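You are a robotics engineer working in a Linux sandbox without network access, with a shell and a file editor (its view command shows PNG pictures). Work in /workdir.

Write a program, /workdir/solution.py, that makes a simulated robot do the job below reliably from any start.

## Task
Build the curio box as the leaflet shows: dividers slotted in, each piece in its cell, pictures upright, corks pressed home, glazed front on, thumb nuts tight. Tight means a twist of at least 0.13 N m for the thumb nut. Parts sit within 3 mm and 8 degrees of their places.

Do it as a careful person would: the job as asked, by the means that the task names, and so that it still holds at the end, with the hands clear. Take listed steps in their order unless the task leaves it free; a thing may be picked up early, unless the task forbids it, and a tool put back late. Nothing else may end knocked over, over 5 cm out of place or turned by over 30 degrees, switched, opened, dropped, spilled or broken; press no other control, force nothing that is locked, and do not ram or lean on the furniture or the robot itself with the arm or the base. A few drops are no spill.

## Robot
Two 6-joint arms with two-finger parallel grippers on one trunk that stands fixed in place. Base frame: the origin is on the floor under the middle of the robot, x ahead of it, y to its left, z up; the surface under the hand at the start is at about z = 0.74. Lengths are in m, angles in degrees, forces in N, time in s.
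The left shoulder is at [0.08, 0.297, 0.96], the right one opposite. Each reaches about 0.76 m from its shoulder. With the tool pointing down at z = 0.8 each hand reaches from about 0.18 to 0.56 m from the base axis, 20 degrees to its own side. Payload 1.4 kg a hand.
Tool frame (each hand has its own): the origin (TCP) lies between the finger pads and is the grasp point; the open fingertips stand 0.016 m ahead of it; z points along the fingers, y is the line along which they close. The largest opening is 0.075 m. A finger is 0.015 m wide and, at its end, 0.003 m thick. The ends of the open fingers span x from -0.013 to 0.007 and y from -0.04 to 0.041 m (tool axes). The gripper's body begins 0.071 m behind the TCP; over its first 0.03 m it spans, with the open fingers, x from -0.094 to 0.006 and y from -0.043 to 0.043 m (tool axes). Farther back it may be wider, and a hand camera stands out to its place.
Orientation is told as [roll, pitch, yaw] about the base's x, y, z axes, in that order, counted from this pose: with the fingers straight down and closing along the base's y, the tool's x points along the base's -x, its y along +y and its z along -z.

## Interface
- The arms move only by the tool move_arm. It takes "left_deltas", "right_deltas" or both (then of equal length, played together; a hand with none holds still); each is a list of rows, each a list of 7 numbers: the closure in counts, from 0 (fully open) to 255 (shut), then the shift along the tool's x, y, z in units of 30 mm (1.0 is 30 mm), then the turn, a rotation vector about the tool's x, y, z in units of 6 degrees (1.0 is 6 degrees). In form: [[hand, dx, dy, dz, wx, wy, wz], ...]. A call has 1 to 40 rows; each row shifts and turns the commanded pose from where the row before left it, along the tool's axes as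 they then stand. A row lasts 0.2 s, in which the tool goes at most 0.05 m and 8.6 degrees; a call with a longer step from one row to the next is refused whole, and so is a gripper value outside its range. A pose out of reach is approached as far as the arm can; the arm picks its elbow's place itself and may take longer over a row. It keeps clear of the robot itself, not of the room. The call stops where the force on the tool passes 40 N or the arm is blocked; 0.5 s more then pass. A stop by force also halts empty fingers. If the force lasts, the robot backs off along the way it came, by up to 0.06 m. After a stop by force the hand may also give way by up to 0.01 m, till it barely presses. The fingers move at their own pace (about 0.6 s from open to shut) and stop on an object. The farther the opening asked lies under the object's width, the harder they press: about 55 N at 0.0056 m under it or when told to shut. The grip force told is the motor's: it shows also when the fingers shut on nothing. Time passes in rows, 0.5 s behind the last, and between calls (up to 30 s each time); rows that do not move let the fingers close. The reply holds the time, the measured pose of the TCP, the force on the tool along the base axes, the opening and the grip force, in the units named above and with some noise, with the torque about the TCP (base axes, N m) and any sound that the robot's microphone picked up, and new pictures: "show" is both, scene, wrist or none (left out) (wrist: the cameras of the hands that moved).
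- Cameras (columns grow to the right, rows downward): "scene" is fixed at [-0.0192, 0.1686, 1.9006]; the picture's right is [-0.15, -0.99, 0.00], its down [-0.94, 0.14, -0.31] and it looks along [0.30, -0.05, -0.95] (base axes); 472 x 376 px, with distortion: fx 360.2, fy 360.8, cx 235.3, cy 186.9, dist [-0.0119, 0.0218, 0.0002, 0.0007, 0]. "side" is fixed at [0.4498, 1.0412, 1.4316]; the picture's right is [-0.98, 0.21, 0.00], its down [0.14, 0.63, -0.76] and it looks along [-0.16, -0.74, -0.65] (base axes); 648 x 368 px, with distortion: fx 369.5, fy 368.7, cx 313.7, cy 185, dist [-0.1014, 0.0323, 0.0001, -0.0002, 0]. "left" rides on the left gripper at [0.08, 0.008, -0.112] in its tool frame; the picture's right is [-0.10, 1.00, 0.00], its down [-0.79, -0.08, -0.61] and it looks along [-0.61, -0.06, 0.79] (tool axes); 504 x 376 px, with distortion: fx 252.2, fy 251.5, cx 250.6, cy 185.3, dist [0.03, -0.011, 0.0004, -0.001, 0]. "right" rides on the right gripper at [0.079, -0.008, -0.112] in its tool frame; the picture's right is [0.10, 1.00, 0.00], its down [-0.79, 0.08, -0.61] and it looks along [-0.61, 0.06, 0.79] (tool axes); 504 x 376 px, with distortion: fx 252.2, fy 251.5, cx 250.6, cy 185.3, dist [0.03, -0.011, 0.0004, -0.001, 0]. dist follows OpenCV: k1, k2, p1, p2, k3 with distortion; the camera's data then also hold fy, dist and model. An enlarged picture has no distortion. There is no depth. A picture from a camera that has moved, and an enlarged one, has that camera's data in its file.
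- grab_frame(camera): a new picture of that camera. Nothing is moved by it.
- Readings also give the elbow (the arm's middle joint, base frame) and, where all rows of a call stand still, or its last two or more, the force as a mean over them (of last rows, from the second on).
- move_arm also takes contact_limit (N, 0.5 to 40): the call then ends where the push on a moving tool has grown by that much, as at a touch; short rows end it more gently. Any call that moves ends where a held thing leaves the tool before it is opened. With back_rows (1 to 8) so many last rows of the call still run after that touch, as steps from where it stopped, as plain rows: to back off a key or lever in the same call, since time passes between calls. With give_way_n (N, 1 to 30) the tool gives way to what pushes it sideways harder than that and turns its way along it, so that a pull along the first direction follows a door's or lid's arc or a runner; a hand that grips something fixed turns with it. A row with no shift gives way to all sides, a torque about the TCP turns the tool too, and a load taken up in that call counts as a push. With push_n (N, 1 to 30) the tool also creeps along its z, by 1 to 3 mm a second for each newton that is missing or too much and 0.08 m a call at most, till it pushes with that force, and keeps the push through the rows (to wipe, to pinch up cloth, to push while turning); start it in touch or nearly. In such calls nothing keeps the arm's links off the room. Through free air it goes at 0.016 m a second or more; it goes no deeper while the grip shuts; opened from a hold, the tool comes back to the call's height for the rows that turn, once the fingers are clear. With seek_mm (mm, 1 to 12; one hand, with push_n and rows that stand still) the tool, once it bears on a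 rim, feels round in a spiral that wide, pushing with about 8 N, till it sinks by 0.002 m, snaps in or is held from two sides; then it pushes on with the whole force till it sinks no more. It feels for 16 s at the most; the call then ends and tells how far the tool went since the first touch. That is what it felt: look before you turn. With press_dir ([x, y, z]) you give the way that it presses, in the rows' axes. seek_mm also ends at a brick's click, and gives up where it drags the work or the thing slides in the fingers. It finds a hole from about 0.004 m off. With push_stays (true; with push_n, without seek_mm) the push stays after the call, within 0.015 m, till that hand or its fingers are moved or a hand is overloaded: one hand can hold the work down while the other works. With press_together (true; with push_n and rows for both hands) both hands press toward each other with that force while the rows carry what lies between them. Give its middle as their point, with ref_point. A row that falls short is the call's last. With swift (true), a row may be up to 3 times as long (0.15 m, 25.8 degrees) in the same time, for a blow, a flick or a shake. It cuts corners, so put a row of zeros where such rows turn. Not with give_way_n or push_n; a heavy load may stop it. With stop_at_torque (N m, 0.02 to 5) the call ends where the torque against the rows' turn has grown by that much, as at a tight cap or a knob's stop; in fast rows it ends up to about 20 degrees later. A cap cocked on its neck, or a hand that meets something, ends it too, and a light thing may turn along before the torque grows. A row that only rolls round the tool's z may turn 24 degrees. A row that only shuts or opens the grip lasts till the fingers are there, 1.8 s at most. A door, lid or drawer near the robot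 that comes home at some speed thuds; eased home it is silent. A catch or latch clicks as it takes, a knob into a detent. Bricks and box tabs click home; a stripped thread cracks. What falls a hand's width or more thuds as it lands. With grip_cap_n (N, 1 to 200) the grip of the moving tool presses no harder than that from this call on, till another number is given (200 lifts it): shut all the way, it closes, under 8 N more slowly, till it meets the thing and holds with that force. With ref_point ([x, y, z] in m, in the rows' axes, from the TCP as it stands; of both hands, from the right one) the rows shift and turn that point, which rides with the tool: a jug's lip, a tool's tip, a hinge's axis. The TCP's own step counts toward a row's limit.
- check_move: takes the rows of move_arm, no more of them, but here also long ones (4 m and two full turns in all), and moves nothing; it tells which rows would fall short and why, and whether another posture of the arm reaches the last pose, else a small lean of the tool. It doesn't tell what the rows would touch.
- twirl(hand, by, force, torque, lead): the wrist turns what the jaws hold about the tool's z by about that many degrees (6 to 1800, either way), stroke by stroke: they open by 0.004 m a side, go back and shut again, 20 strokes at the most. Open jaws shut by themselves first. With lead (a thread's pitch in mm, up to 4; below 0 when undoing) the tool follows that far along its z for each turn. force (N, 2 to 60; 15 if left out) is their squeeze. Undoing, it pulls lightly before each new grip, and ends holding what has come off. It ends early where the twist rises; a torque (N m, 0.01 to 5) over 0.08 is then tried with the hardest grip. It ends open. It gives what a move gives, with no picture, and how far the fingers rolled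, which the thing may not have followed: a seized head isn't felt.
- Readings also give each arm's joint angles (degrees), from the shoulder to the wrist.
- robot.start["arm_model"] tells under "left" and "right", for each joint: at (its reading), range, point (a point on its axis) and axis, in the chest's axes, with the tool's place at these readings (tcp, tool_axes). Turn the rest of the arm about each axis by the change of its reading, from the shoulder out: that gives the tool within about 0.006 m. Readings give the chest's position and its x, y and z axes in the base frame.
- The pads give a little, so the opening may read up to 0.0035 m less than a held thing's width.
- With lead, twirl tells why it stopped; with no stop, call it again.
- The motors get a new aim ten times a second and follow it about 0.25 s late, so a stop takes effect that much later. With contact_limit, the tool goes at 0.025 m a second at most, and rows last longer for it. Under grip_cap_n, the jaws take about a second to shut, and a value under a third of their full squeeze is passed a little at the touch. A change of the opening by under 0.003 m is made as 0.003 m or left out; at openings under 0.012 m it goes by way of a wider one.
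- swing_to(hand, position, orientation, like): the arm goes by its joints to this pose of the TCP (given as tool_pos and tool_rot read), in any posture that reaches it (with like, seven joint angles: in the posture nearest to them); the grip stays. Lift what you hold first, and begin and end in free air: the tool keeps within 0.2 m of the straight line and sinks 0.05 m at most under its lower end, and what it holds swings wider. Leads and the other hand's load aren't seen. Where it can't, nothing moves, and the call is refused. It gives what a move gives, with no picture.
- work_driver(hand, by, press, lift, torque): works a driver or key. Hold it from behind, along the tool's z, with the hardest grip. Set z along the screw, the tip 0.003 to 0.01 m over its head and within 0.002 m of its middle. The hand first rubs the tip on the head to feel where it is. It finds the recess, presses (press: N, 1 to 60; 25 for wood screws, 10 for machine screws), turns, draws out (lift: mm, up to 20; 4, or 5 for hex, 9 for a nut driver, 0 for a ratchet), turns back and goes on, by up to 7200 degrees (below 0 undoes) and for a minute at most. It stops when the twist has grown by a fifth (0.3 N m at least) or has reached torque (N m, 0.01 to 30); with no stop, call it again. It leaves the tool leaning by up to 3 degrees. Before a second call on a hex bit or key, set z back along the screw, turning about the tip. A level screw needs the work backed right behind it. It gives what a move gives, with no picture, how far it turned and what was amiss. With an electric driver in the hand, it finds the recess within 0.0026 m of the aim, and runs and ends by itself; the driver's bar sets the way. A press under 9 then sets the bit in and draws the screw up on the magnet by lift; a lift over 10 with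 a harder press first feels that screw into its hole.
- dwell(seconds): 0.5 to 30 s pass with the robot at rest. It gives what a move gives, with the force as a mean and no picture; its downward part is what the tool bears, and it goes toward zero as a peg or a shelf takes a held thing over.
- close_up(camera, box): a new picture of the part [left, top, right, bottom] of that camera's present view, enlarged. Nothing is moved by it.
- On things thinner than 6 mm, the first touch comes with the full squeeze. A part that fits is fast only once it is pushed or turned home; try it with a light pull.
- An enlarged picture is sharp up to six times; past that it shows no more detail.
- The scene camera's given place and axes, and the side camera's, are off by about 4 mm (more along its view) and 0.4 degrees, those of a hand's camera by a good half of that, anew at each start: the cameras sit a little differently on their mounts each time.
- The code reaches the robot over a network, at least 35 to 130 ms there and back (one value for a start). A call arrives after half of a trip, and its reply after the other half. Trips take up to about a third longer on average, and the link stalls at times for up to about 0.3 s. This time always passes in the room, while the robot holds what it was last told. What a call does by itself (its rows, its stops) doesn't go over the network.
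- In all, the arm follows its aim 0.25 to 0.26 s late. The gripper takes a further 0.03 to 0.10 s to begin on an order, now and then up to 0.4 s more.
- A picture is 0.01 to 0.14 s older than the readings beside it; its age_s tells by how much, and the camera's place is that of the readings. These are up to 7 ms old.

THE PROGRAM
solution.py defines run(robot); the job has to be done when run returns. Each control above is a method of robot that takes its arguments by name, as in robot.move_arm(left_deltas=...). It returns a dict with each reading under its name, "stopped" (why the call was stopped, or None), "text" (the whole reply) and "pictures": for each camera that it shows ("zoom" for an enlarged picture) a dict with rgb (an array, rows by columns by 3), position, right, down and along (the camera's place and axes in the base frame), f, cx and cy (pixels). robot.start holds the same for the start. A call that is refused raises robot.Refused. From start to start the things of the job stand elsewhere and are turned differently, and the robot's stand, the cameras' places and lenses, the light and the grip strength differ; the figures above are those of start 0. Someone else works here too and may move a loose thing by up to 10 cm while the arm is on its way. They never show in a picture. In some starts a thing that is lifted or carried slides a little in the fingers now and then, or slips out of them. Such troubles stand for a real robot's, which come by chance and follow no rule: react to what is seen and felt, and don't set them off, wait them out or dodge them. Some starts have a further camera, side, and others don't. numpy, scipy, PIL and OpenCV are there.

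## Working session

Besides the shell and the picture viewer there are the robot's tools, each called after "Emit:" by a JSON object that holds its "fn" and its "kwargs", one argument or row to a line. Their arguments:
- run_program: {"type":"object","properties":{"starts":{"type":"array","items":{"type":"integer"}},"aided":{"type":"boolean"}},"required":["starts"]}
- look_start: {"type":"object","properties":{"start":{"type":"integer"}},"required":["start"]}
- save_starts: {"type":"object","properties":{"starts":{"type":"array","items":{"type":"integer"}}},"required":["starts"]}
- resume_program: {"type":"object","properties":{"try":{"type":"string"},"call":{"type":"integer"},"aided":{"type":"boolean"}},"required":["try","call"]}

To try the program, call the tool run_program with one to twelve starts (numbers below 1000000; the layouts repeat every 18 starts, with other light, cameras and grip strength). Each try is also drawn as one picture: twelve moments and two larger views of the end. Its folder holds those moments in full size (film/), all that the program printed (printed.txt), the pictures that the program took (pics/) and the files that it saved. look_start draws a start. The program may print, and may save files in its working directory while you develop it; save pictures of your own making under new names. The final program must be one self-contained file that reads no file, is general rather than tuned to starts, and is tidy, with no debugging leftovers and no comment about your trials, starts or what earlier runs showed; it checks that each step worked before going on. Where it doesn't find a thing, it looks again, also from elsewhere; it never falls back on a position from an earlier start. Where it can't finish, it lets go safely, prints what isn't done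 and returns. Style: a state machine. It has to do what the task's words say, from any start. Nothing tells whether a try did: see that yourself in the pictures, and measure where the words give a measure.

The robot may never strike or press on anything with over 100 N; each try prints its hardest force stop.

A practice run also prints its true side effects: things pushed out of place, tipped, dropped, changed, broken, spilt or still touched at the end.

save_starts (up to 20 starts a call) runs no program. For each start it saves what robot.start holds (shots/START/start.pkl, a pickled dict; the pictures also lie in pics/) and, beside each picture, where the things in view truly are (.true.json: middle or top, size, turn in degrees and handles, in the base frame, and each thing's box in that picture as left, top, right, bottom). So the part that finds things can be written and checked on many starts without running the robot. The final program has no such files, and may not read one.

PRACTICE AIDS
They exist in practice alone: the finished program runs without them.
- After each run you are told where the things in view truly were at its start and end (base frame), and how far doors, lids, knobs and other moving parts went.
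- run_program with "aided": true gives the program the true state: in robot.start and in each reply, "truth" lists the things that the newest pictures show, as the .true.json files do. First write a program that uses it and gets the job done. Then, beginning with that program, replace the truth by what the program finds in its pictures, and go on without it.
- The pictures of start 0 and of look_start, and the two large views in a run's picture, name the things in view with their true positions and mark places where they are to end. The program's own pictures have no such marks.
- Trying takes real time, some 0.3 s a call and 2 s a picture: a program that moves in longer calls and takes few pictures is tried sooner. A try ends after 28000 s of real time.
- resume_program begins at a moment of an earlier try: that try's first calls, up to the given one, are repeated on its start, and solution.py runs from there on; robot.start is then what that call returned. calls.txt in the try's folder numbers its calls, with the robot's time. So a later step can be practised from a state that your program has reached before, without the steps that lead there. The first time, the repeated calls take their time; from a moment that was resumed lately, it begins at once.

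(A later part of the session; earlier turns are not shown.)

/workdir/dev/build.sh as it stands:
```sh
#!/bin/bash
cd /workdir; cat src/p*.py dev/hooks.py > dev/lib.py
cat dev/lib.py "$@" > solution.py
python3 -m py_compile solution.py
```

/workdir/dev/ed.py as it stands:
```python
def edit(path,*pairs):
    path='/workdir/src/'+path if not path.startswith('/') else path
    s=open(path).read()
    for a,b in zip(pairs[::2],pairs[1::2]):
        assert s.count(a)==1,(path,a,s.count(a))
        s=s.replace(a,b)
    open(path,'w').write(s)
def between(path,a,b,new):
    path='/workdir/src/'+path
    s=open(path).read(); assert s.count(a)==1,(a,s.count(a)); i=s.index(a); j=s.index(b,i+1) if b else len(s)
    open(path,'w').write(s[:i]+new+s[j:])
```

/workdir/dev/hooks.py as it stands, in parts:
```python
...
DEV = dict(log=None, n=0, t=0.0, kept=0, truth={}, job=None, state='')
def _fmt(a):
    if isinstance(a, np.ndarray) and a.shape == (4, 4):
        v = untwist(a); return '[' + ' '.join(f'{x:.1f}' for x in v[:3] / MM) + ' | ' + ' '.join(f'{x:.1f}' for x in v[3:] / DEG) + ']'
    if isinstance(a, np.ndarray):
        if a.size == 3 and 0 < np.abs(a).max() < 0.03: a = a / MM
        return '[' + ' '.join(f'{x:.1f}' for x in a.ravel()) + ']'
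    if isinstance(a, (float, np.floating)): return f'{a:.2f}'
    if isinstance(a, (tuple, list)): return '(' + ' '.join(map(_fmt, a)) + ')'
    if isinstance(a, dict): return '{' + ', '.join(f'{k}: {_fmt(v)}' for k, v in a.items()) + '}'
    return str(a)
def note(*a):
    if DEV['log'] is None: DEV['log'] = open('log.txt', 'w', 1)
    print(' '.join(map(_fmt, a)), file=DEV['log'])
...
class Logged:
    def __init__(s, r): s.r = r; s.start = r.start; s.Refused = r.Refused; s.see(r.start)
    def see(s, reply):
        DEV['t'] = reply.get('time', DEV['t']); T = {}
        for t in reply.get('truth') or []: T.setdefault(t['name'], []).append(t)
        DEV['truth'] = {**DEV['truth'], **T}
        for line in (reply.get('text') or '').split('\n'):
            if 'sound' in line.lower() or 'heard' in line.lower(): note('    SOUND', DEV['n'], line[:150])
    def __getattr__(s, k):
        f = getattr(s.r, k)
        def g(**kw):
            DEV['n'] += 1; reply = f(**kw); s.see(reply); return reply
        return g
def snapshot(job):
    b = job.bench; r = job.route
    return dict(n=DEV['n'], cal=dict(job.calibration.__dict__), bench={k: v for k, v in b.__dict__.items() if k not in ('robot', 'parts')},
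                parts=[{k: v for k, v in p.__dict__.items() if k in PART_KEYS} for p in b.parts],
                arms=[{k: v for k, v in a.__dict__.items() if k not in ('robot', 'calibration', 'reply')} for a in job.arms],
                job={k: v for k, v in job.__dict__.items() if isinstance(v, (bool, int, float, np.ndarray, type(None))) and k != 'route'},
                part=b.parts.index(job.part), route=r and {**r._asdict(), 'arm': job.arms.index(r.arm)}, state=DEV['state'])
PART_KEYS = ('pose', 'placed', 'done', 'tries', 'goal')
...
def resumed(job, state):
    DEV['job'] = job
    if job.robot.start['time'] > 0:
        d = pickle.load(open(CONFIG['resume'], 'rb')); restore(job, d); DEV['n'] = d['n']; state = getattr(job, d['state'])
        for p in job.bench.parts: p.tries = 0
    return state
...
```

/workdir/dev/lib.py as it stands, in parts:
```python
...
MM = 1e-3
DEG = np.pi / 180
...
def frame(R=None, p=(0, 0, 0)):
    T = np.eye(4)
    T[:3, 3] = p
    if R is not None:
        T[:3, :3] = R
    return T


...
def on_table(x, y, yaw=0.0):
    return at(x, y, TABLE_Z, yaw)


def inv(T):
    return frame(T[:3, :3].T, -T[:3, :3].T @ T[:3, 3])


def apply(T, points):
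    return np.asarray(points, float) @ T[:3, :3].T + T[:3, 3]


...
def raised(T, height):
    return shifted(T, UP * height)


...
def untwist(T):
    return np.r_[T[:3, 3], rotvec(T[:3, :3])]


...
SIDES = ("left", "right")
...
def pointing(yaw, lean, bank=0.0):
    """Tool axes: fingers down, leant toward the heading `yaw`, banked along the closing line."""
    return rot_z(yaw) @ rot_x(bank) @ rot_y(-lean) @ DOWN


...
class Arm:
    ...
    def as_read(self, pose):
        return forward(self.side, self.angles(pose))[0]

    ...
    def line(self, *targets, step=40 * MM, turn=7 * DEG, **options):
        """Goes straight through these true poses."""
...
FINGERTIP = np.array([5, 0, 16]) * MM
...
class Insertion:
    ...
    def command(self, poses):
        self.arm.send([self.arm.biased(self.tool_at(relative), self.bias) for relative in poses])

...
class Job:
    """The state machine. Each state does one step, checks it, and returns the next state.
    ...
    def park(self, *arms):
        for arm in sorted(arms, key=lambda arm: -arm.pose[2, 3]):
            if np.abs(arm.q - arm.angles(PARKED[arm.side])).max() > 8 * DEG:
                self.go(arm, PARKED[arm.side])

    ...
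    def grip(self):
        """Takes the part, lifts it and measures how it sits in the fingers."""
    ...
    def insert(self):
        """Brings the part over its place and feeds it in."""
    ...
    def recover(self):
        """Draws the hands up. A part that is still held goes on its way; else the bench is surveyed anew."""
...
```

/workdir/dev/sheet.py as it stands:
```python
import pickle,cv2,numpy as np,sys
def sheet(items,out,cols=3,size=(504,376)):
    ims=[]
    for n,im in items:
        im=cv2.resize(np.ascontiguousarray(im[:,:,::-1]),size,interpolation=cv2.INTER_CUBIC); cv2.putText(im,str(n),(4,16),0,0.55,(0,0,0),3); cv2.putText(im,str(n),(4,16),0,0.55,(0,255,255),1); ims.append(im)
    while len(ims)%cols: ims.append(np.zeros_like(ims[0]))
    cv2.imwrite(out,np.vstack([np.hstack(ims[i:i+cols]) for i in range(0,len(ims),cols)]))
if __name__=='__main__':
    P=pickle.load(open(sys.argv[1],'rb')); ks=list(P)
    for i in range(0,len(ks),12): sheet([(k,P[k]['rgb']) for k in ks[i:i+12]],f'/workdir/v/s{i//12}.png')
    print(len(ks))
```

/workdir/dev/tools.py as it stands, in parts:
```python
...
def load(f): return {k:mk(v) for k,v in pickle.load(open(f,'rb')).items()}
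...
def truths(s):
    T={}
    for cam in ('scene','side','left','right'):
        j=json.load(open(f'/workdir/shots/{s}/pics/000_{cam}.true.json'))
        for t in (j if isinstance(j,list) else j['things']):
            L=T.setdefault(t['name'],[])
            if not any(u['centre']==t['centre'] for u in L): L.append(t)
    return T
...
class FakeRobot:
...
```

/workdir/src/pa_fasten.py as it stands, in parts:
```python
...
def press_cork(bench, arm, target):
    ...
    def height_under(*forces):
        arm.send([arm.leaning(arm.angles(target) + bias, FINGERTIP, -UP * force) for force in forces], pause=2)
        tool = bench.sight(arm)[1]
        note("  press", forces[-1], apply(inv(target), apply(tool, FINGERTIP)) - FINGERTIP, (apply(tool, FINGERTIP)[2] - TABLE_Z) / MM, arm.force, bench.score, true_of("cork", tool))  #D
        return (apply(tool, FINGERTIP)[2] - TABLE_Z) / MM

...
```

View /workdir/v/a.png

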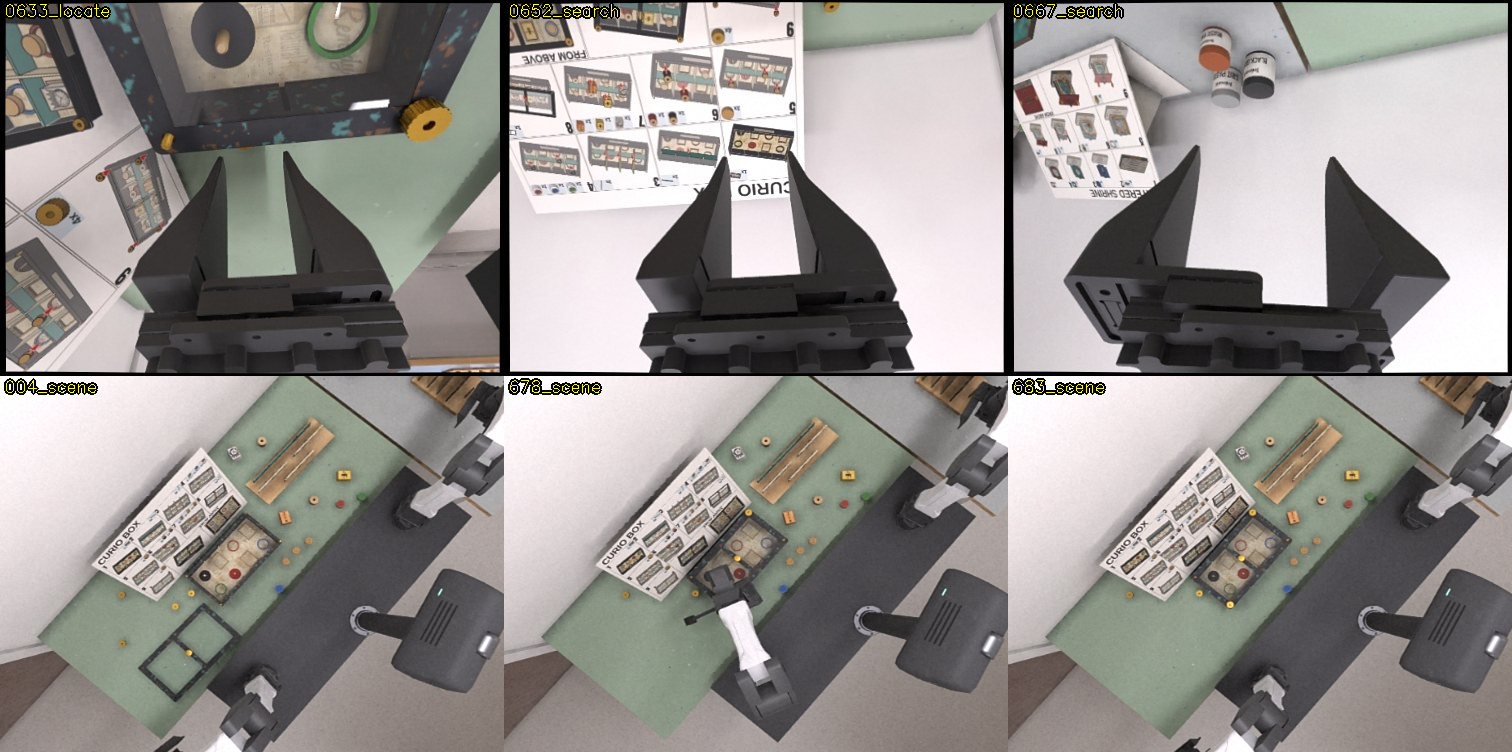

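```bash
cd /workdir; python3 - <<'EOF'
import sys; sys.path.insert(0,'dev')
from ed import *
edit('/workdir/dev/hooks.py','''        for line in (reply.get('text') or '').split('\\n'):
            if 'sound' in line.lower() or 'heard' in line.lower(): note('    SOUND', DEV['n'], line[:150])
''','''        for line in (reply.get('text') or '').split('\\n') if 'time' in reply and DEV['n'] else ():
            if line and not line.startswith(('left_', 'right_', 'chest', 'time:', 'picture', 'truth', 'Picture')): note('    TEXT', DEV['n'], line[:260])
''','''            DEV['n'] += 1; reply = f(**kw); s.see(reply); return reply
''','''            DEV['n'] += 1; reply = f(**kw); s.see(reply)
            for side in SIDES:
                if side + '_deltas' in kw and k == 'move_arm':
                    if 'calls' not in DEV: DEV['calls'] = open('moves.txt', 'w', 1)
                    arm = DEV['job'] and DEV['job'].arms[side == 'right']; rows = kw[side + '_deltas']; p = np.array(reply[side + '_tool_pos'])
                    print(DEV['n'], side[0], len(rows), f"c{rows[-1][0]:.0f}", kw.get('grip_cap_n', ''), 'p', _fmt(p / MM - [0, 0, 740]), 'lag', arm and _fmt((arm.command[:3, 3] - p) / MM + 1e-9), 'q', _fmt(np.array(reply[side + '_joint angles'])),
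                          'F', _fmt(np.array(reply[side + '_ft_force'])), f"w {reply[side + '_width'] / MM:.1f} {reply[side + '_finger_force']}", file=DEV['calls'])
            return reply
''',"        if a.size == 3 and 0 < np.abs(a).max() < 0.03: a = a / MM\n","")
edit('pa_fasten.py',"apply(inv(target), apply(tool, FINGERTIP)) - FINGERTIP,","(apply(inv(target), apply(tool, FINGERTIP)) - FINGERTIP) / MM,")
EOF
cat > exp/e19.py <<'EOF'

def run(robot):
    robot=Logged(robot); job=Job(robot); resumed(job,None); A=job.arms[0]
    try: job.grip()
    except Trouble as t: note(t)
    def probe(A,T,tag):
        rows=[]; last=A.command
        for P in (A.as_read(T),):
            d=untwist(inv(last)@P); rows.append([0.0,*map(float,d[:3]/.03),*map(float,d[3:]/(6*DEG))])
        r=robot.r.check_move(**{A.side+'_deltas':rows}); note(tag,{k:v for k,v in r.items() if k not in('pictures','truth')})
    for h in (.06,.03,0,-.02): probe(A,raised(A.pose,h),f'h{h}')
    job.recover(); job.park(A); note('parked',A.pose,A.q/DEG)
    B=job.arms[1]
    for x in (.30,.26,.22,.18): probe(B,frame(pointing(0,0),[x,-.3,.76]),f'x{x}')
EOF
dev/build.sh exp/e19.py; ls runs/033_start6/ck | tr '\n' ' '; echo '{"resume": "/workdir/runs/033_start6/ck/0204_grip.pkl"}' > dev/config.json; tail -40 runs/033_start6/log.txt | cut -c1-200 | head -24
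```

```text
0000_survey.pkl 0016_calibrate.pkl 0049_choose.pkl 0050_approach.pkl 0055_grip.pkl 0068_insert.pkl 0088_check.pkl 0090_choose.pkl 0091_approach.pkl 0096_grip.pkl 0107_insert.pkl 0127_check.pkl 0129_choose.pkl 0130_approach.pkl 0136_grip.pkl 0147_put_down.pkl 0155_recover.pkl 0156_put_down.pkl 0163_choose.pkl 0164_approach.pkl 0169_grip.pkl 0180_insert.pkl 0196_check.pkl 0198_choose.pkl 0199_approach.pkl 0204_grip.pkl 0216_recover.pkl 0218_survey.pkl 0233_choose.pkl 0234_approach.pkl 0237_survey.pkl 0252_search.pkl 0260_choose.pkl 0261_approach.pkl 0267_grip.pkl 0273_recover.pkl 0275_survey.pkl 0291_choose.pkl 0292_recover.pkl 0292_survey.pkl 0307_choose.pkl 0308_recover.pkl 0308_survey.pkl 0323_choose.pkl 0324_recover.pkl 0324_survey.pkl 0339_choose.pkl 0340_recover.pkl 0340_survey.pkl 0355_choose.pkl 0356_recover.pkl 0356_survey.pkl 0371_choose.pkl 0372_finish.pkl assign 7 () [0.6 0.7 0.7]
== choose bee block call 291 t 296 cpu 21 mem 247
  route [543.2 -503.5] None
TROUBLE bee block it is out of reach
== recover bee block call 292 t 296 cpu 22 mem 247
== survey bee block call 292 t 296 cpu 22 mem 247
find_case 0.84 0.96 [2.3 0.2 0.0 | -0.0 0.0 -0.0] [-0.0 0.0 0.0 | -0.0 0.0 -0.0]
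assign 7 () [0.6 0.7 0.7]
== choose bee block call 307 t 300 cpu 23 mem 249
  route [543.2 -503.5] None
TROUBLE bee block it is out of reach
== recover bee block call 308 t 300 cpu 24 mem 249
== survey bee block call 308 t 300 cpu 24 mem 249
find_case 0.84 0.96 [2.3 0.2 0.0 | -0.0 0.0 0.0] [0.0 0.0 0.0 | -0.0 0.0 0.0]
assign 7 () [0.6 0.7 0.7]
== choose bee block call 323 t 305 cpu 26 mem 249
  route [543.2 -503.5] None
TROUBLE bee block it is out of reach
== recover bee block call 324 t 305 cpu 26 mem 249
== survey bee block call 324 t 305 cpu 26 mem 249
find_case 0.84 0.96 [2.3 0.2 -0.0 | -0.0 0.0 -0.0] [0.0 -0.0 -0.0 | -0.0 0.0 -0.0]
assign 7 () [0.6 0.7 0.7]
== choose bee block call 339 t 310 cpu 28 mem 249
  route [543.2 -503.5] None
```

Emit:
{"fn": "resume_program", "kwargs": {
  "try": "033_start6",
  "call": 204,
  "aided": true
}}

```text
start 6: the program crashed; ended at 241 s after 0 calls; force stops 1, the hardest at 40 N; side effects: none; picture: runs/034_start6/film.png
truly, at the start (base frame, m): black curio case middle [0.343, 0.214, 0.769], turned -85.0 degrees; long divider middle [0.501, -0.095, 0.762], turned -90.0 degrees; short divider middle [0.467, -0.015, 0.762], turned -90.0 degrees; short divider middle [0.467, -0.175, 0.762], turned -90.0 degrees; short divider middle [0.433, -0.095, 0.762], turned -90.0 degrees; red pigment jar middle [0.377, 0.028, 0.751], turned 142.0 degrees; blue pigment jar middle [0.327, -0.203, 0.751], turned 104.0 degrees; green pigment jar middle [0.327, -0.024, 0.751], turned 175.0 degrees; red cotton reel middle [0.241, -0.226, 0.755], turned -54.0 degrees; black cotton reel middle [0.279, -0.134, 0.755], turned -147.0 degrees; fish picture block middle [0.595, -0.055, 0.753], turned -6.0 degrees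; bee picture block middle [0.224, -0.14, 0.753], turned -173.0 degrees; watch picture block middle [0.26, -0.014, 0.753], turned 81.0 degrees; glazed front middle [0.266, 0.565, 0.753], turned -92.0 degrees; cork stopper middle [0.224, 0.138, 0.748], turned 109.0 degrees; cork stopper middle [0.244, 0.035, 0.748], turned 34.0 degrees
truly, at the end (base frame, m): black curio case middle [0.343, 0.214, 0.769], turned -85.0 degrees; long divider middle [0.501, -0.095, 0.762], turned -90.0 degrees; short divider middle [0.467, -0.015, 0.762], turned -90.0 degrees; short divider middle [0.467, -0.175, 0.762], turned -90.0 degrees; short divider middle [0.433, -0.095, 0.762], turned -90.0 degrees; red pigment jar middle [0.377, 0.028, 0.751], turned 142.0 degrees; blue pigment jar middle [0.327, -0.203, 0.751], turned 104.0 degrees; green pigment jar middle [0.327, -0.024, 0.751], turned 175.0 degrees; red cotton reel middle [0.378, 0.184, 0.761], turned 32.0 degrees; black cotton reel middle [0.319, 0.116, 0.761], turned -98.0 degrees; fish picture block middle [0.595, -0.055, 0.753], turned -6.0 degrees; bee picture block middle [0.224, -0.14, 0.753], turned -173.0 degrees; watch picture block middle [0.304, 0.307, 0.759], turned -85.0 degrees; glazed front middle [0.266, 0.565, 0.753], turned -92.0 degrees; cork stopper middle [0.224, 0.138, 0.748], turned 109.0 degrees; cork stopper middle [0.244, 0.035, 0.748], turned 34.0 degrees
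Traceback (most recent call last):
  File "solution.py", line 2179, in run
    robot=Logged(robot); job=Job(robot); resumed(job,None); A=job.arms[0]
                             ~~~^^^^^^^
  File "solution.py", line 1784, in __init__
    self.arms = [Arm(robot, side, self.calibration) for side in SIDES]
                 ~~~^^^^^^^^^^^^^^^^^^^^^^^^^^^^^^^
  File "solution.py", line 707, in __init__
    calibration.mounts[side] = inv(self.reading) @ Picture(robot.start["pictures"][side]).pose
                                                           ~~~~~~~~~~~~~~~~~~~~~~~^^^^^^
KeyError: 'left'
```

```bash
cd /workdir; python3 - <<'EOF'
import sys; sys.path.insert(0,'dev')
from ed import *
edit('/workdir/dev/hooks.py',"def __init__(s, r): s.r = r; s.start = r.start; s.Refused = r.Refused; s.see(r.start)",
"""def __init__(s, r):
        s.r = r; s.start = r.start; s.Refused = r.Refused; s.see(r.start)
        if r.start['time'] > 0: s.start = {**pickle.load(open('/workdir/shots/0/start.pkl', 'rb')), 'time': r.start['time']}""")
EOF
dev/build.sh exp/e19.py
```

```text
(no output)
```

Emit:
{"fn": "resume_program", "kwargs": {
  "try": "033_start6",
  "call": 204
}}

```text
start 6: the program ran to its end; ended at 257 s after 23 calls; force stops 0; side effects: none; picture: runs/035_start6/film.png
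truly, at the start (base frame, m): black curio case middle [0.343, 0.214, 0.769], turned -85.0 degrees; long divider middle [0.501, -0.095, 0.762], turned -90.0 degrees; short divider middle [0.467, -0.015, 0.762], turned -90.0 degrees; short divider middle [0.467, -0.175, 0.762], turned -90.0 degrees; short divider middle [0.433, -0.095, 0.762], turned -90.0 degrees; red pigment jar middle [0.377, 0.028, 0.751], turned 142.0 degrees; blue pigment jar middle [0.327, -0.203, 0.751], turned 104.0 degrees; green pigment jar middle [0.327, -0.024, 0.751], turned 175.0 degrees; red cotton reel middle [0.241, -0.226, 0.755], turned -54.0 degrees; black cotton reel middle [0.279, -0.134, 0.755], turned -147.0 degrees; fish picture block middle [0.595, -0.055, 0.753], turned -6.0 degrees; bee picture block middle [0.224, -0.14, 0.753], turned -173.0 degrees; watch picture block middle [0.26, -0.014, 0.753], turned 81.0 degrees; glazed front middle [0.266, 0.565, 0.753], turned -92.0 degrees; cork stopper middle [0.224, 0.138, 0.748], turned 109.0 degrees; cork stopper middle [0.244, 0.035, 0.748], turned 34.0 degrees
truly, at the end (base frame, m): black curio case middle [0.343, 0.214, 0.769], turned -85.0 degrees; long divider middle [0.501, -0.095, 0.762], turned -90.0 degrees; short divider middle [0.467, -0.015, 0.762], turned -90.0 degrees; short divider middle [0.467, -0.175, 0.762], turned -90.0 degrees; short divider middle [0.433, -0.095, 0.762], turned -90.0 degrees; red pigment jar middle [0.377, 0.028, 0.751], turned 142.0 degrees; blue pigment jar middle [0.327, -0.203, 0.751], turned 104.0 degrees; green pigment jar middle [0.327, -0.024, 0.751], turned 175.0 degrees; red cotton reel middle [0.378, 0.184, 0.761], turned 32.0 degrees; black cotton reel middle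 [0.319, 0.116, 0.761], turned -98.0 degrees; fish picture block middle [0.595, -0.055, 0.753], turned -6.0 degrees; bee picture block middle [0.224, -0.14, 0.753], turned -173.0 degrees; watch picture block middle [0.304, 0.307, 0.759], turned -85.0 degrees; glazed front middle [0.266, 0.565, 0.753], turned -92.0 degrees; cork stopper middle [0.224, 0.138, 0.748], turned 109.0 degrees; cork stopper middle [0.244, 0.035, 0.748], turned 34.0 degrees
```

```bash
cd /workdir; cut -c1-600 runs/035*/log.txt; cat runs/035*/moves.txt
```

```text
    TEXT 205 left hand out of reach, approached as far as the arm can: row 1 (row 1: the arm would meet the robot's body; short by 0.004 m and 0.0 degrees)
    TEXT 205 left joints allow a turn about the tool's z of: [0.0, -130.0]
    TEXT 205 stops so far: 1, the hardest at 40 N
    TEXT 206 left hand out of reach, approached as far as the arm can: row 1 (row 1: the arm would meet the robot's body; short by 0.006 m and 0.0 degrees)
    TEXT 206 left joints allow a turn about the tool's z of: [0.0, -130.0]
    TEXT 206 stops so far: 1, the hardest at 40 N
    TEXT 207 left hand out of reach, approached as far as the arm can: row 1 (row 1: the arm would meet the robot's body; short by 0.006 m and 0.0 degrees)
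    TEXT 207 left joints allow a turn about the tool's z of: [0.0, -130.0]
    TEXT 207 stops so far: 1, the hardest at 40 N
    TEXT 208 left hand out of reach, approached as far as the arm can: row 1 (row 1: the arm would meet the robot's body; short by 0.006 m and 0.0 degrees)
    TEXT 208 left joints allow a turn about the tool's z of: [0.0, -130.0]
    TEXT 208 stops so far: 1, the hardest at 40 N
    TEXT 209 left hand out of reach, approached as far as the arm can: row 1 (row 1: the arm would meet the robot's body; short by 0.006 m and 0.0 degrees)
    TEXT 209 left joints allow a turn about the tool's z of: [0.0, -130.0]
    TEXT 209 stops so far: 1, the hardest at 40 N
    TEXT 210 left hand out of reach, approached as far as the arm can: row 1 (row 1: the arm would meet the robot's body; short by 0.009 m and 0.0 degrees)
    TEXT 210 left joints allow a turn about the tool's z of: [0.0, -130.0]
    TEXT 210 stops so far: 1, the hardest at 40 N
    TEXT 211 left hand out of reach, approached as far as the arm can: row 1 (row 1: the arm would meet the robot's body; short by 0.008 m and 0.0 degrees)
    TEXT 211 left joints allow a turn about the tool's z of: [0.0, -130.0]
    TEXT 211 stops so far: 1, the hardest at 40 N
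    TEXT 212 left hand out of reach, approached as far as the arm can: row 1 (row 1: the arm would meet the robot's body; short by 0.009 m and 0.0 degrees)
    TEXT 212 left joints allow a turn about the tool's z of: [0.0, -130.0]
    TEXT 212 stops so far: 1, the hardest at 40 N
    TEXT 213 left hand out of reach, approached as far as the arm can: row 1 (row 1: the arm would meet the robot's body; short by 0.008 m and 0.0 degrees)
    TEXT 213 left joints allow a turn about the tool's z of: [0.0, -130.0]
    TEXT 213 stops so far: 1, the hardest at 40 N
    TEXT 214 left hand out of reach, approached as far as the arm can: row 1 (row 1: the arm would meet the robot's body; short by 0.008 m and 0.0 degrees)
    TEXT 214 left joints allow a turn about the tool's z of: [0.0, -130.0]
    TEXT 214 stops so far: 1, the hardest at 40 N
    TEXT 215 left hand out of reach, approached as far as the arm can: row 1 (row 1: the arm would meet the robot's body; short by 0.008 m and 0.0 degrees)
    TEXT 215 left joints allow a turn about the tool's z of: [0.0, -130.0]
    TEXT 215 stops so far: 1, the hardest at 40 N
  at grip [-11.2 -1.2 -40.4 | 0.3 0.0 1.1] [0.5 0.5 0.7]
    TEXT 216 left joints allow a turn about the tool's z of: [40.0, -130.0]
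    TEXT 216 stops so far: 1, the hardest at 40 N
  shut 0.00 [-10.3 -0.3 -39.0 | 0.2 0.1 1.0] [2.0 -4.1 -0.6]
the jaws haven't shut on it
h0.06 {stopped: None, text: left hand would fall short: row 1 (row 1: joint 4 at its end (1 is at the shoulder); short by 0.078 m and 2.0 degrees; no clear posture reaches the last pose from here; it does with the tool turned by [-11.0, -9.0, 3.0] degrees about the base axes), left hand would fall short: row 1 (row 1: joint 4 at its end (1 is at the shoulder); short by 0.078 m and 2.0 degrees; no clear posture reaches the last pose from here; it does with the tool turned by [-11.0, -9.0, 3.0] degrees about the base axes)}
h0.03 {stopped: None, text: left hand would fall short: row 1 (row 1: joint 4 at its end (1 is at the shoulder); short by 0.045 m and 1.0 degrees; no clear posture reaches the last pose from here; it does with the tool turned by [-11.0, -9.0, 3.0] degrees about the base axes), left hand would fall short: row 1 (row 1: joint 4 at its end (1 is at the shoulder); short by 0.045 m and 1.0 degrees; no clear posture reaches the last pose from here; it does with the tool turned by [-11.0, -9.0, 3.0] degrees about the base axes)}
h0 {stopped: None, text: left hand would fall short: row 1 (row 1: joint 4 at its end (1 is at the shoulder); short by 0.012 m and 0.0 degrees; no clear posture reaches the last pose from here; it does with the tool turned by [-1.0, -14.0, 6.0] degrees about the base axes), left hand would fall short: row 1 (row 1: joint 4 at its end (1 is at the shoulder); short by 0.012 m and 0.0 degrees; no clear posture reaches the last pose from here; it does with the tool turned by [-1.0, -14.0, 6.0] degrees about the base axes)}
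h-0.02 {stopped: None, text: every row is in reach, every row is in reach: }
    TEXT 217 left joints allow a turn about the tool's z of: [30.0, -130.0]
    TEXT 217 stops so far: 1, the hardest at 40 N
    TEXT 218 left hand out of reach, approached as far as the arm can: row 8 (row 8: joint 4 at its end (1 is at the shoulder); short by 0.029 m and 1.0 degrees)
    TEXT 218 left joints allow a turn about the tool's z of: [100.0, -140.0]
    TEXT 218 stops so far: 1, the hardest at 40 N
    TEXT 219 left hand out of reach, approached as far as the arm can: row 1 (row 1: joint 4 at its end (1 is at the shoulder); short by 0.023 m and 3.0 degrees)
    TEXT 219 left joints allow a turn about the tool's z of: [100.0, -140.0]
    TEXT 219 stops so far: 1, the hardest at 40 N
parked [238.1 -108.9 1067.0 | 112.9 116.3 -19.6] [-69.2 38.8 30.2 86.2 3.8 18.0]
x0.3 {stopped: None, text: every row is in reach, every row is in reach: }
x0.26 {stopped: None, text: every row is in reach, every row is in reach: }
x0.22 {stopped: None, text: right hand would fall short: row 1 (row 1: the arm would meet the robot's body; short by 0.174 m and 40.0 degrees; another posture of the arm reaches the last pose), right hand would fall short: row 1 (row 1: the arm would meet the robot's body; short by 0.174 m and 40.0 degrees; another posture of the arm reaches the last pose)}
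x0.18 {stopped: None, text: right hand would fall short: row 1 (row 1: the arm would meet the robot's body; short by 0.172 m and 41.0 degrees; no clear posture reaches the last pose from here; it does with the tool turned by [-10.0, 11.0, 1.0] degrees about the base axes), right hand would fall short: row 1 (row 1: the arm would meet the robot's body; short by 0.172 m and 41.0 degrees; no clear posture reaches the last pose from here; it does with the tool turned by [-10.0, 11.0, 1.0] degrees about the base axes)}
205 l 2 c105  p [214.3 -152.5 78.4] lag [2.0 -5.0 -12.5] q [71.3 40.7 0.0 87.4 28.4 87.5 -10.9] F [0.1 0.7 0.8] w 44.2 0.1
206 l 2 c105  p [214.2 -152.6 78.4] lag [3.2 -7.3 -24.6] q [71.3 40.7 0.0 87.4 28.4 87.5 -10.9] F [-0.8 0.5 0.6] w 44.2 0.1
207 l 2 c105  p [214.2 -152.5 78.4] lag [4.3 -9.8 -36.6] q [71.3 40.7 0.0 87.4 28.4 87.5 -10.9] F [0.1 0.6 0.2] w 44.2 0.0
208 l 2 c105  p [214.2 -152.5 78.4] lag [5.5 -12.2 -48.7] q [71.3 40.7 0.0 87.4 28.4 87.5 -10.9] F [-0.8 1.5 0.9] w 44.2 0.0
209 l 2 c105  p [214.2 -152.5 78.4] lag [6.6 -14.6 -60.7] q [71.3 40.7 0.0 87.4 28.4 87.5 -10.9] F [-0.5 1.1 0.6] w 44.2 0.1
210 l 6 c105  p [214.2 -152.5 78.3] lag [7.7 -18.0 -102.8] q [71.3 40.7 0.0 87.4 28.4 87.5 -10.9] F [1.0 0.5 -0.1] w 44.2 0.0
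211 l 4 c105  p [214.2 -152.5 78.3] lag [8.4 -20.7 -136.5] q [71.3 40.7 0.0 87.4 28.4 87.5 -10.9] F [-0.2 0.4 1.0] w 44.2 0.1
212 l 4 c105  p [214.2 -152.5 78.3] lag [9.1 -23.4 -170.2] q [71.3 40.7 0.0 87.4 28.4 87.5 -10.9] F [-0.2 0.4 1.1] w 44.2 0.1
213 l 4 c105  p [214.2 -152.5 78.3] lag [9.8 -26.1 -203.9] q [71.3 40.7 0.0 87.4 28.4 87.5 -10.9] F [0.3 0.9 0.7] w 44.2 0.0
214 l 4 c105  p [214.2 -152.5 78.3] lag [10.5 -28.9 -237.6] q [71.3 40.7 0.0 87.4 28.4 87.5 -10.9] F [-0.1 -0.8 0.1] w 44.2 0.0
215 l 4 c105  p [214.2 -152.5 78.2] lag [11.0 -31.7 -271.2] q [71.3 40.7 0.0 87.4 28.4 87.5 -10.9] F [0.5 0.5 0.7] w 44.2 0.1
216 l 1 c255 40 p [215.0 -152.0 76.6] lag [10.2 -32.2 -269.6] q [71.2 40.9 0.0 87.5 28.2 87.5 -10.9] F [2.0 -4.1 -0.6] w 0.0 45.4
217 l 1 c214  p [214.1 -152.2 76.4] lag [11.1 -32.0 -269.4] q [71.3 40.9 0.0 87.5 28.2 87.5 -10.9] F [0.3 -0.8 0.4] w 12.2 0.1
218 l 9 c214  p [203.4 -126.3 330.1] lag [10.6 -25.3 -203.6] q [71.7 37.9 0.0 32.2 86.4 86.2 -17.9] F [-1.4 2.9 -2.1] w 12.2 0.0
219 l 29 c214  p [223.9 -125.3 334.0] lag [-139.0 688.6 -74.2] q [69.2 38.7 0.0 30.3 86.1 86.1 -18.0] F [-1.8 2.0 -2.1] w 12.2 0.1
```

```bash
cd /workdir; cat > dev/sim.py <<'EOF'
from tools import *
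def make(st):
    job=Job(FakeRobot(st)); b=job.bench; T=truths(st); DEV['job']=job; DEV['log']=open('/dev/null','w')
    c=T['black curio case'][0]; b.case=on_table(*c['centre'][:2],c['yaw']*DEG)
    D=pickle.load(open('/workdir/dev/det.pkl','rb'))[st]
    return job,b,T,D
if __name__=='__main__':
    job,b,T,D=make(3); print(type(D), D.keys() if hasattr(D,'keys') else len(D)); print(D)
EOF
cd dev; python3 sim.py | head -40 | cut -c1-200
```

```text
<class 'tuple'> 2
({'black curio case': array([[-0.1,  1. ,  0. ,  0.5],
       [-1. , -0.1,  0. ,  0. ],
       [ 0. ,  0. ,  1. ,  0.7],
       [ 0. ,  0. ,  0. ,  1. ]]), 'long divider': array([[-0. ,  1. ,  0. ,  0.6],
       [-1. , -0. ,  0. , -0.3],
       [ 0. ,  0. ,  1. ,  0.7],
       [ 0. ,  0. ,  0. ,  1. ]]), 'glazed front': array([[ 0. , -1. ,  0. ,  0.4],
       [ 1. ,  0. ,  0. ,  0.4],
       [ 0. ,  0. ,  1. ,  0.7],
       [ 0. ,  0. ,  0. ,  1. ]]), 'leaf': array([[1. , 0. , 0. , 0.6],
       [0. , 1. , 0. , 0. ],
       [0. , 0. , 1. , 0.7],
       [0. , 0. , 0. , 1. ]])}, [('blue jar', array([[ 1. , -0. ,  0. ,  0.4],
       [ 0. ,  1. ,  0. , -0.2],
       [ 0. ,  0. ,  1. ,  0.7],
       [ 0. ,  0. ,  0. ,  1. ]])), ('red jar', array([[ 1. , -0. ,  0. ,  0.4],
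       [ 0. ,  1. ,  0. , -0.2],
       [ 0. ,  0. ,  1. ,  0.7],
       [ 0. ,  0. ,  0. ,  1. ]])), ('green jar', array([[ 1. , -0. ,  0. ,  0.5],
       [ 0. ,  1. ,  0. , -0.4],
       [ 0. ,  0. ,  1. ,  0.7],
       [ 0. ,  0. ,  0. ,  1. ]])), ('cork', array([[ 1. , -0. ,  0. ,  0.5],
       [ 0. ,  1. ,  0. , -0.3],
       [ 0. ,  0. ,  1. ,  0.7],
       [ 0. ,  0. ,  0. ,  1. ]])), ('cork', array([[ 1. , -0. ,  0. ,  0.4],
       [ 0. ,  1. ,  0. , -0.2],
       [ 0. ,  0. ,  1. ,  0.7],
       [ 0. ,  0. ,  0. ,  1. ]])), ('cork', array([[ 1. , -0. ,  0. ,  0.3],
       [ 0. ,  1. ,  0. , -0.1],
       [ 0. ,  0. ,  1. ,  0.7],
       [ 0. ,  0. ,  0. ,  1. ]])), ('red reel', array([[ 1. , -0. ,  0. ,  0.5],
       [ 0. ,  1. ,  0. , -0.2],
       [ 0. ,  0. ,  1. ,  0.7],
       [ 0. ,  0. ,  0. ,  1. ]])), ('black reel', array([[ 1. , -0. ,  0. ,  0.5],
       [ 0. ,  1. ,  0. , -0.2],
       [ 0. ,  0. ,  1. ,  0.7],
       [ 0. ,  0. ,  0. ,  1. ]])), ('watch block', array([[ 1. ,  0. ,  0. ,  0.5],
       [ 0. ,  1. ,  0. , -0.4],
       [ 0. ,  0. ,  1. ,  0.7],
```

```bash
cd /workdir; ls; ls src dev exp; wc -l src/*.py; cat dev/build.sh; cat dev/config.json
```

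```text
__pycache__
dev
exp
mont.py
pics
runs
shots
solution.py
src
start0
v
dev:
__pycache__
ak.py
b.sh
base.py
build.sh
case18.pkl
casem.py
ck_cork.pkl
ck_front.pkl
ck_nut0.pkl
ck_nut25.pkl
ck_nuts.pkl
ck_twirl.pkl
config.json
det.pkl
ed.py
faces.pkl
hooks.py
kin.py
kin_obs.pkl
lib.py
names.py
obs11.pkl
plot.py
sheet.py
show.py
sim.py
t1.py
t10.py
t11.py
t12.py
t13.py
t14.py
t15.py
t16.py
t17.py
t18.py
t19.py
t2.py
t20.py
t21.py
t22.py
t23.py
t24.py
t25.py
t26.py
t27.py
t28.py
t29.py
t3.py
t30.py
t31.py
t32.py
t33.py
t34.py
t35.py
t36.py
t37.py
t38.py
t39.py
t4.py
t40.py
t41.py
t42.py
t43.py
t44.py
t45.py
t46.py
t5.py
t6.py
t7.py
t8.py
t9.py
tools.py
vis.py

exp:
common.py
common2.py
common3.py
common4.py
e1.py
e10.py
e11.py
e12.py
e13.py
e14.py
e15.py
e16.py
e17.py
e18.py
e19.py
e2.py
e3.py
e4.py
e5.py
e6.py
e7.py
e8.py
e9.py

src:
p1_geometry.py
p2_vision.py
p3_models.py
p4_arm.py
p5_space.py
p6_parts.py
p7_survey.py
p8_bench.py
p9_insert.py
pa_fasten.py
pb_job.py
   184 src/p1_geometry.py
   326 src/p2_vision.py
   112 src/p3_models.py
   211 src/p4_arm.py
   104 src/p5_space.py
   157 src/p6_parts.py
   163 src/p7_survey.py
   237 src/p8_bench.py
   147 src/p9_insert.py
    84 src/pa_fasten.py
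   355 src/pb_job.py
  2080 total
#!/bin/bash
cd /workdir; cat src/p*.py dev/hooks.py > dev/lib.py
cat dev/lib.py "$@" > solution.py
python3 -m py_compile solution.py
{"resume": "/workdir/runs/033_start6/ck/0204_grip.pkl"}
```

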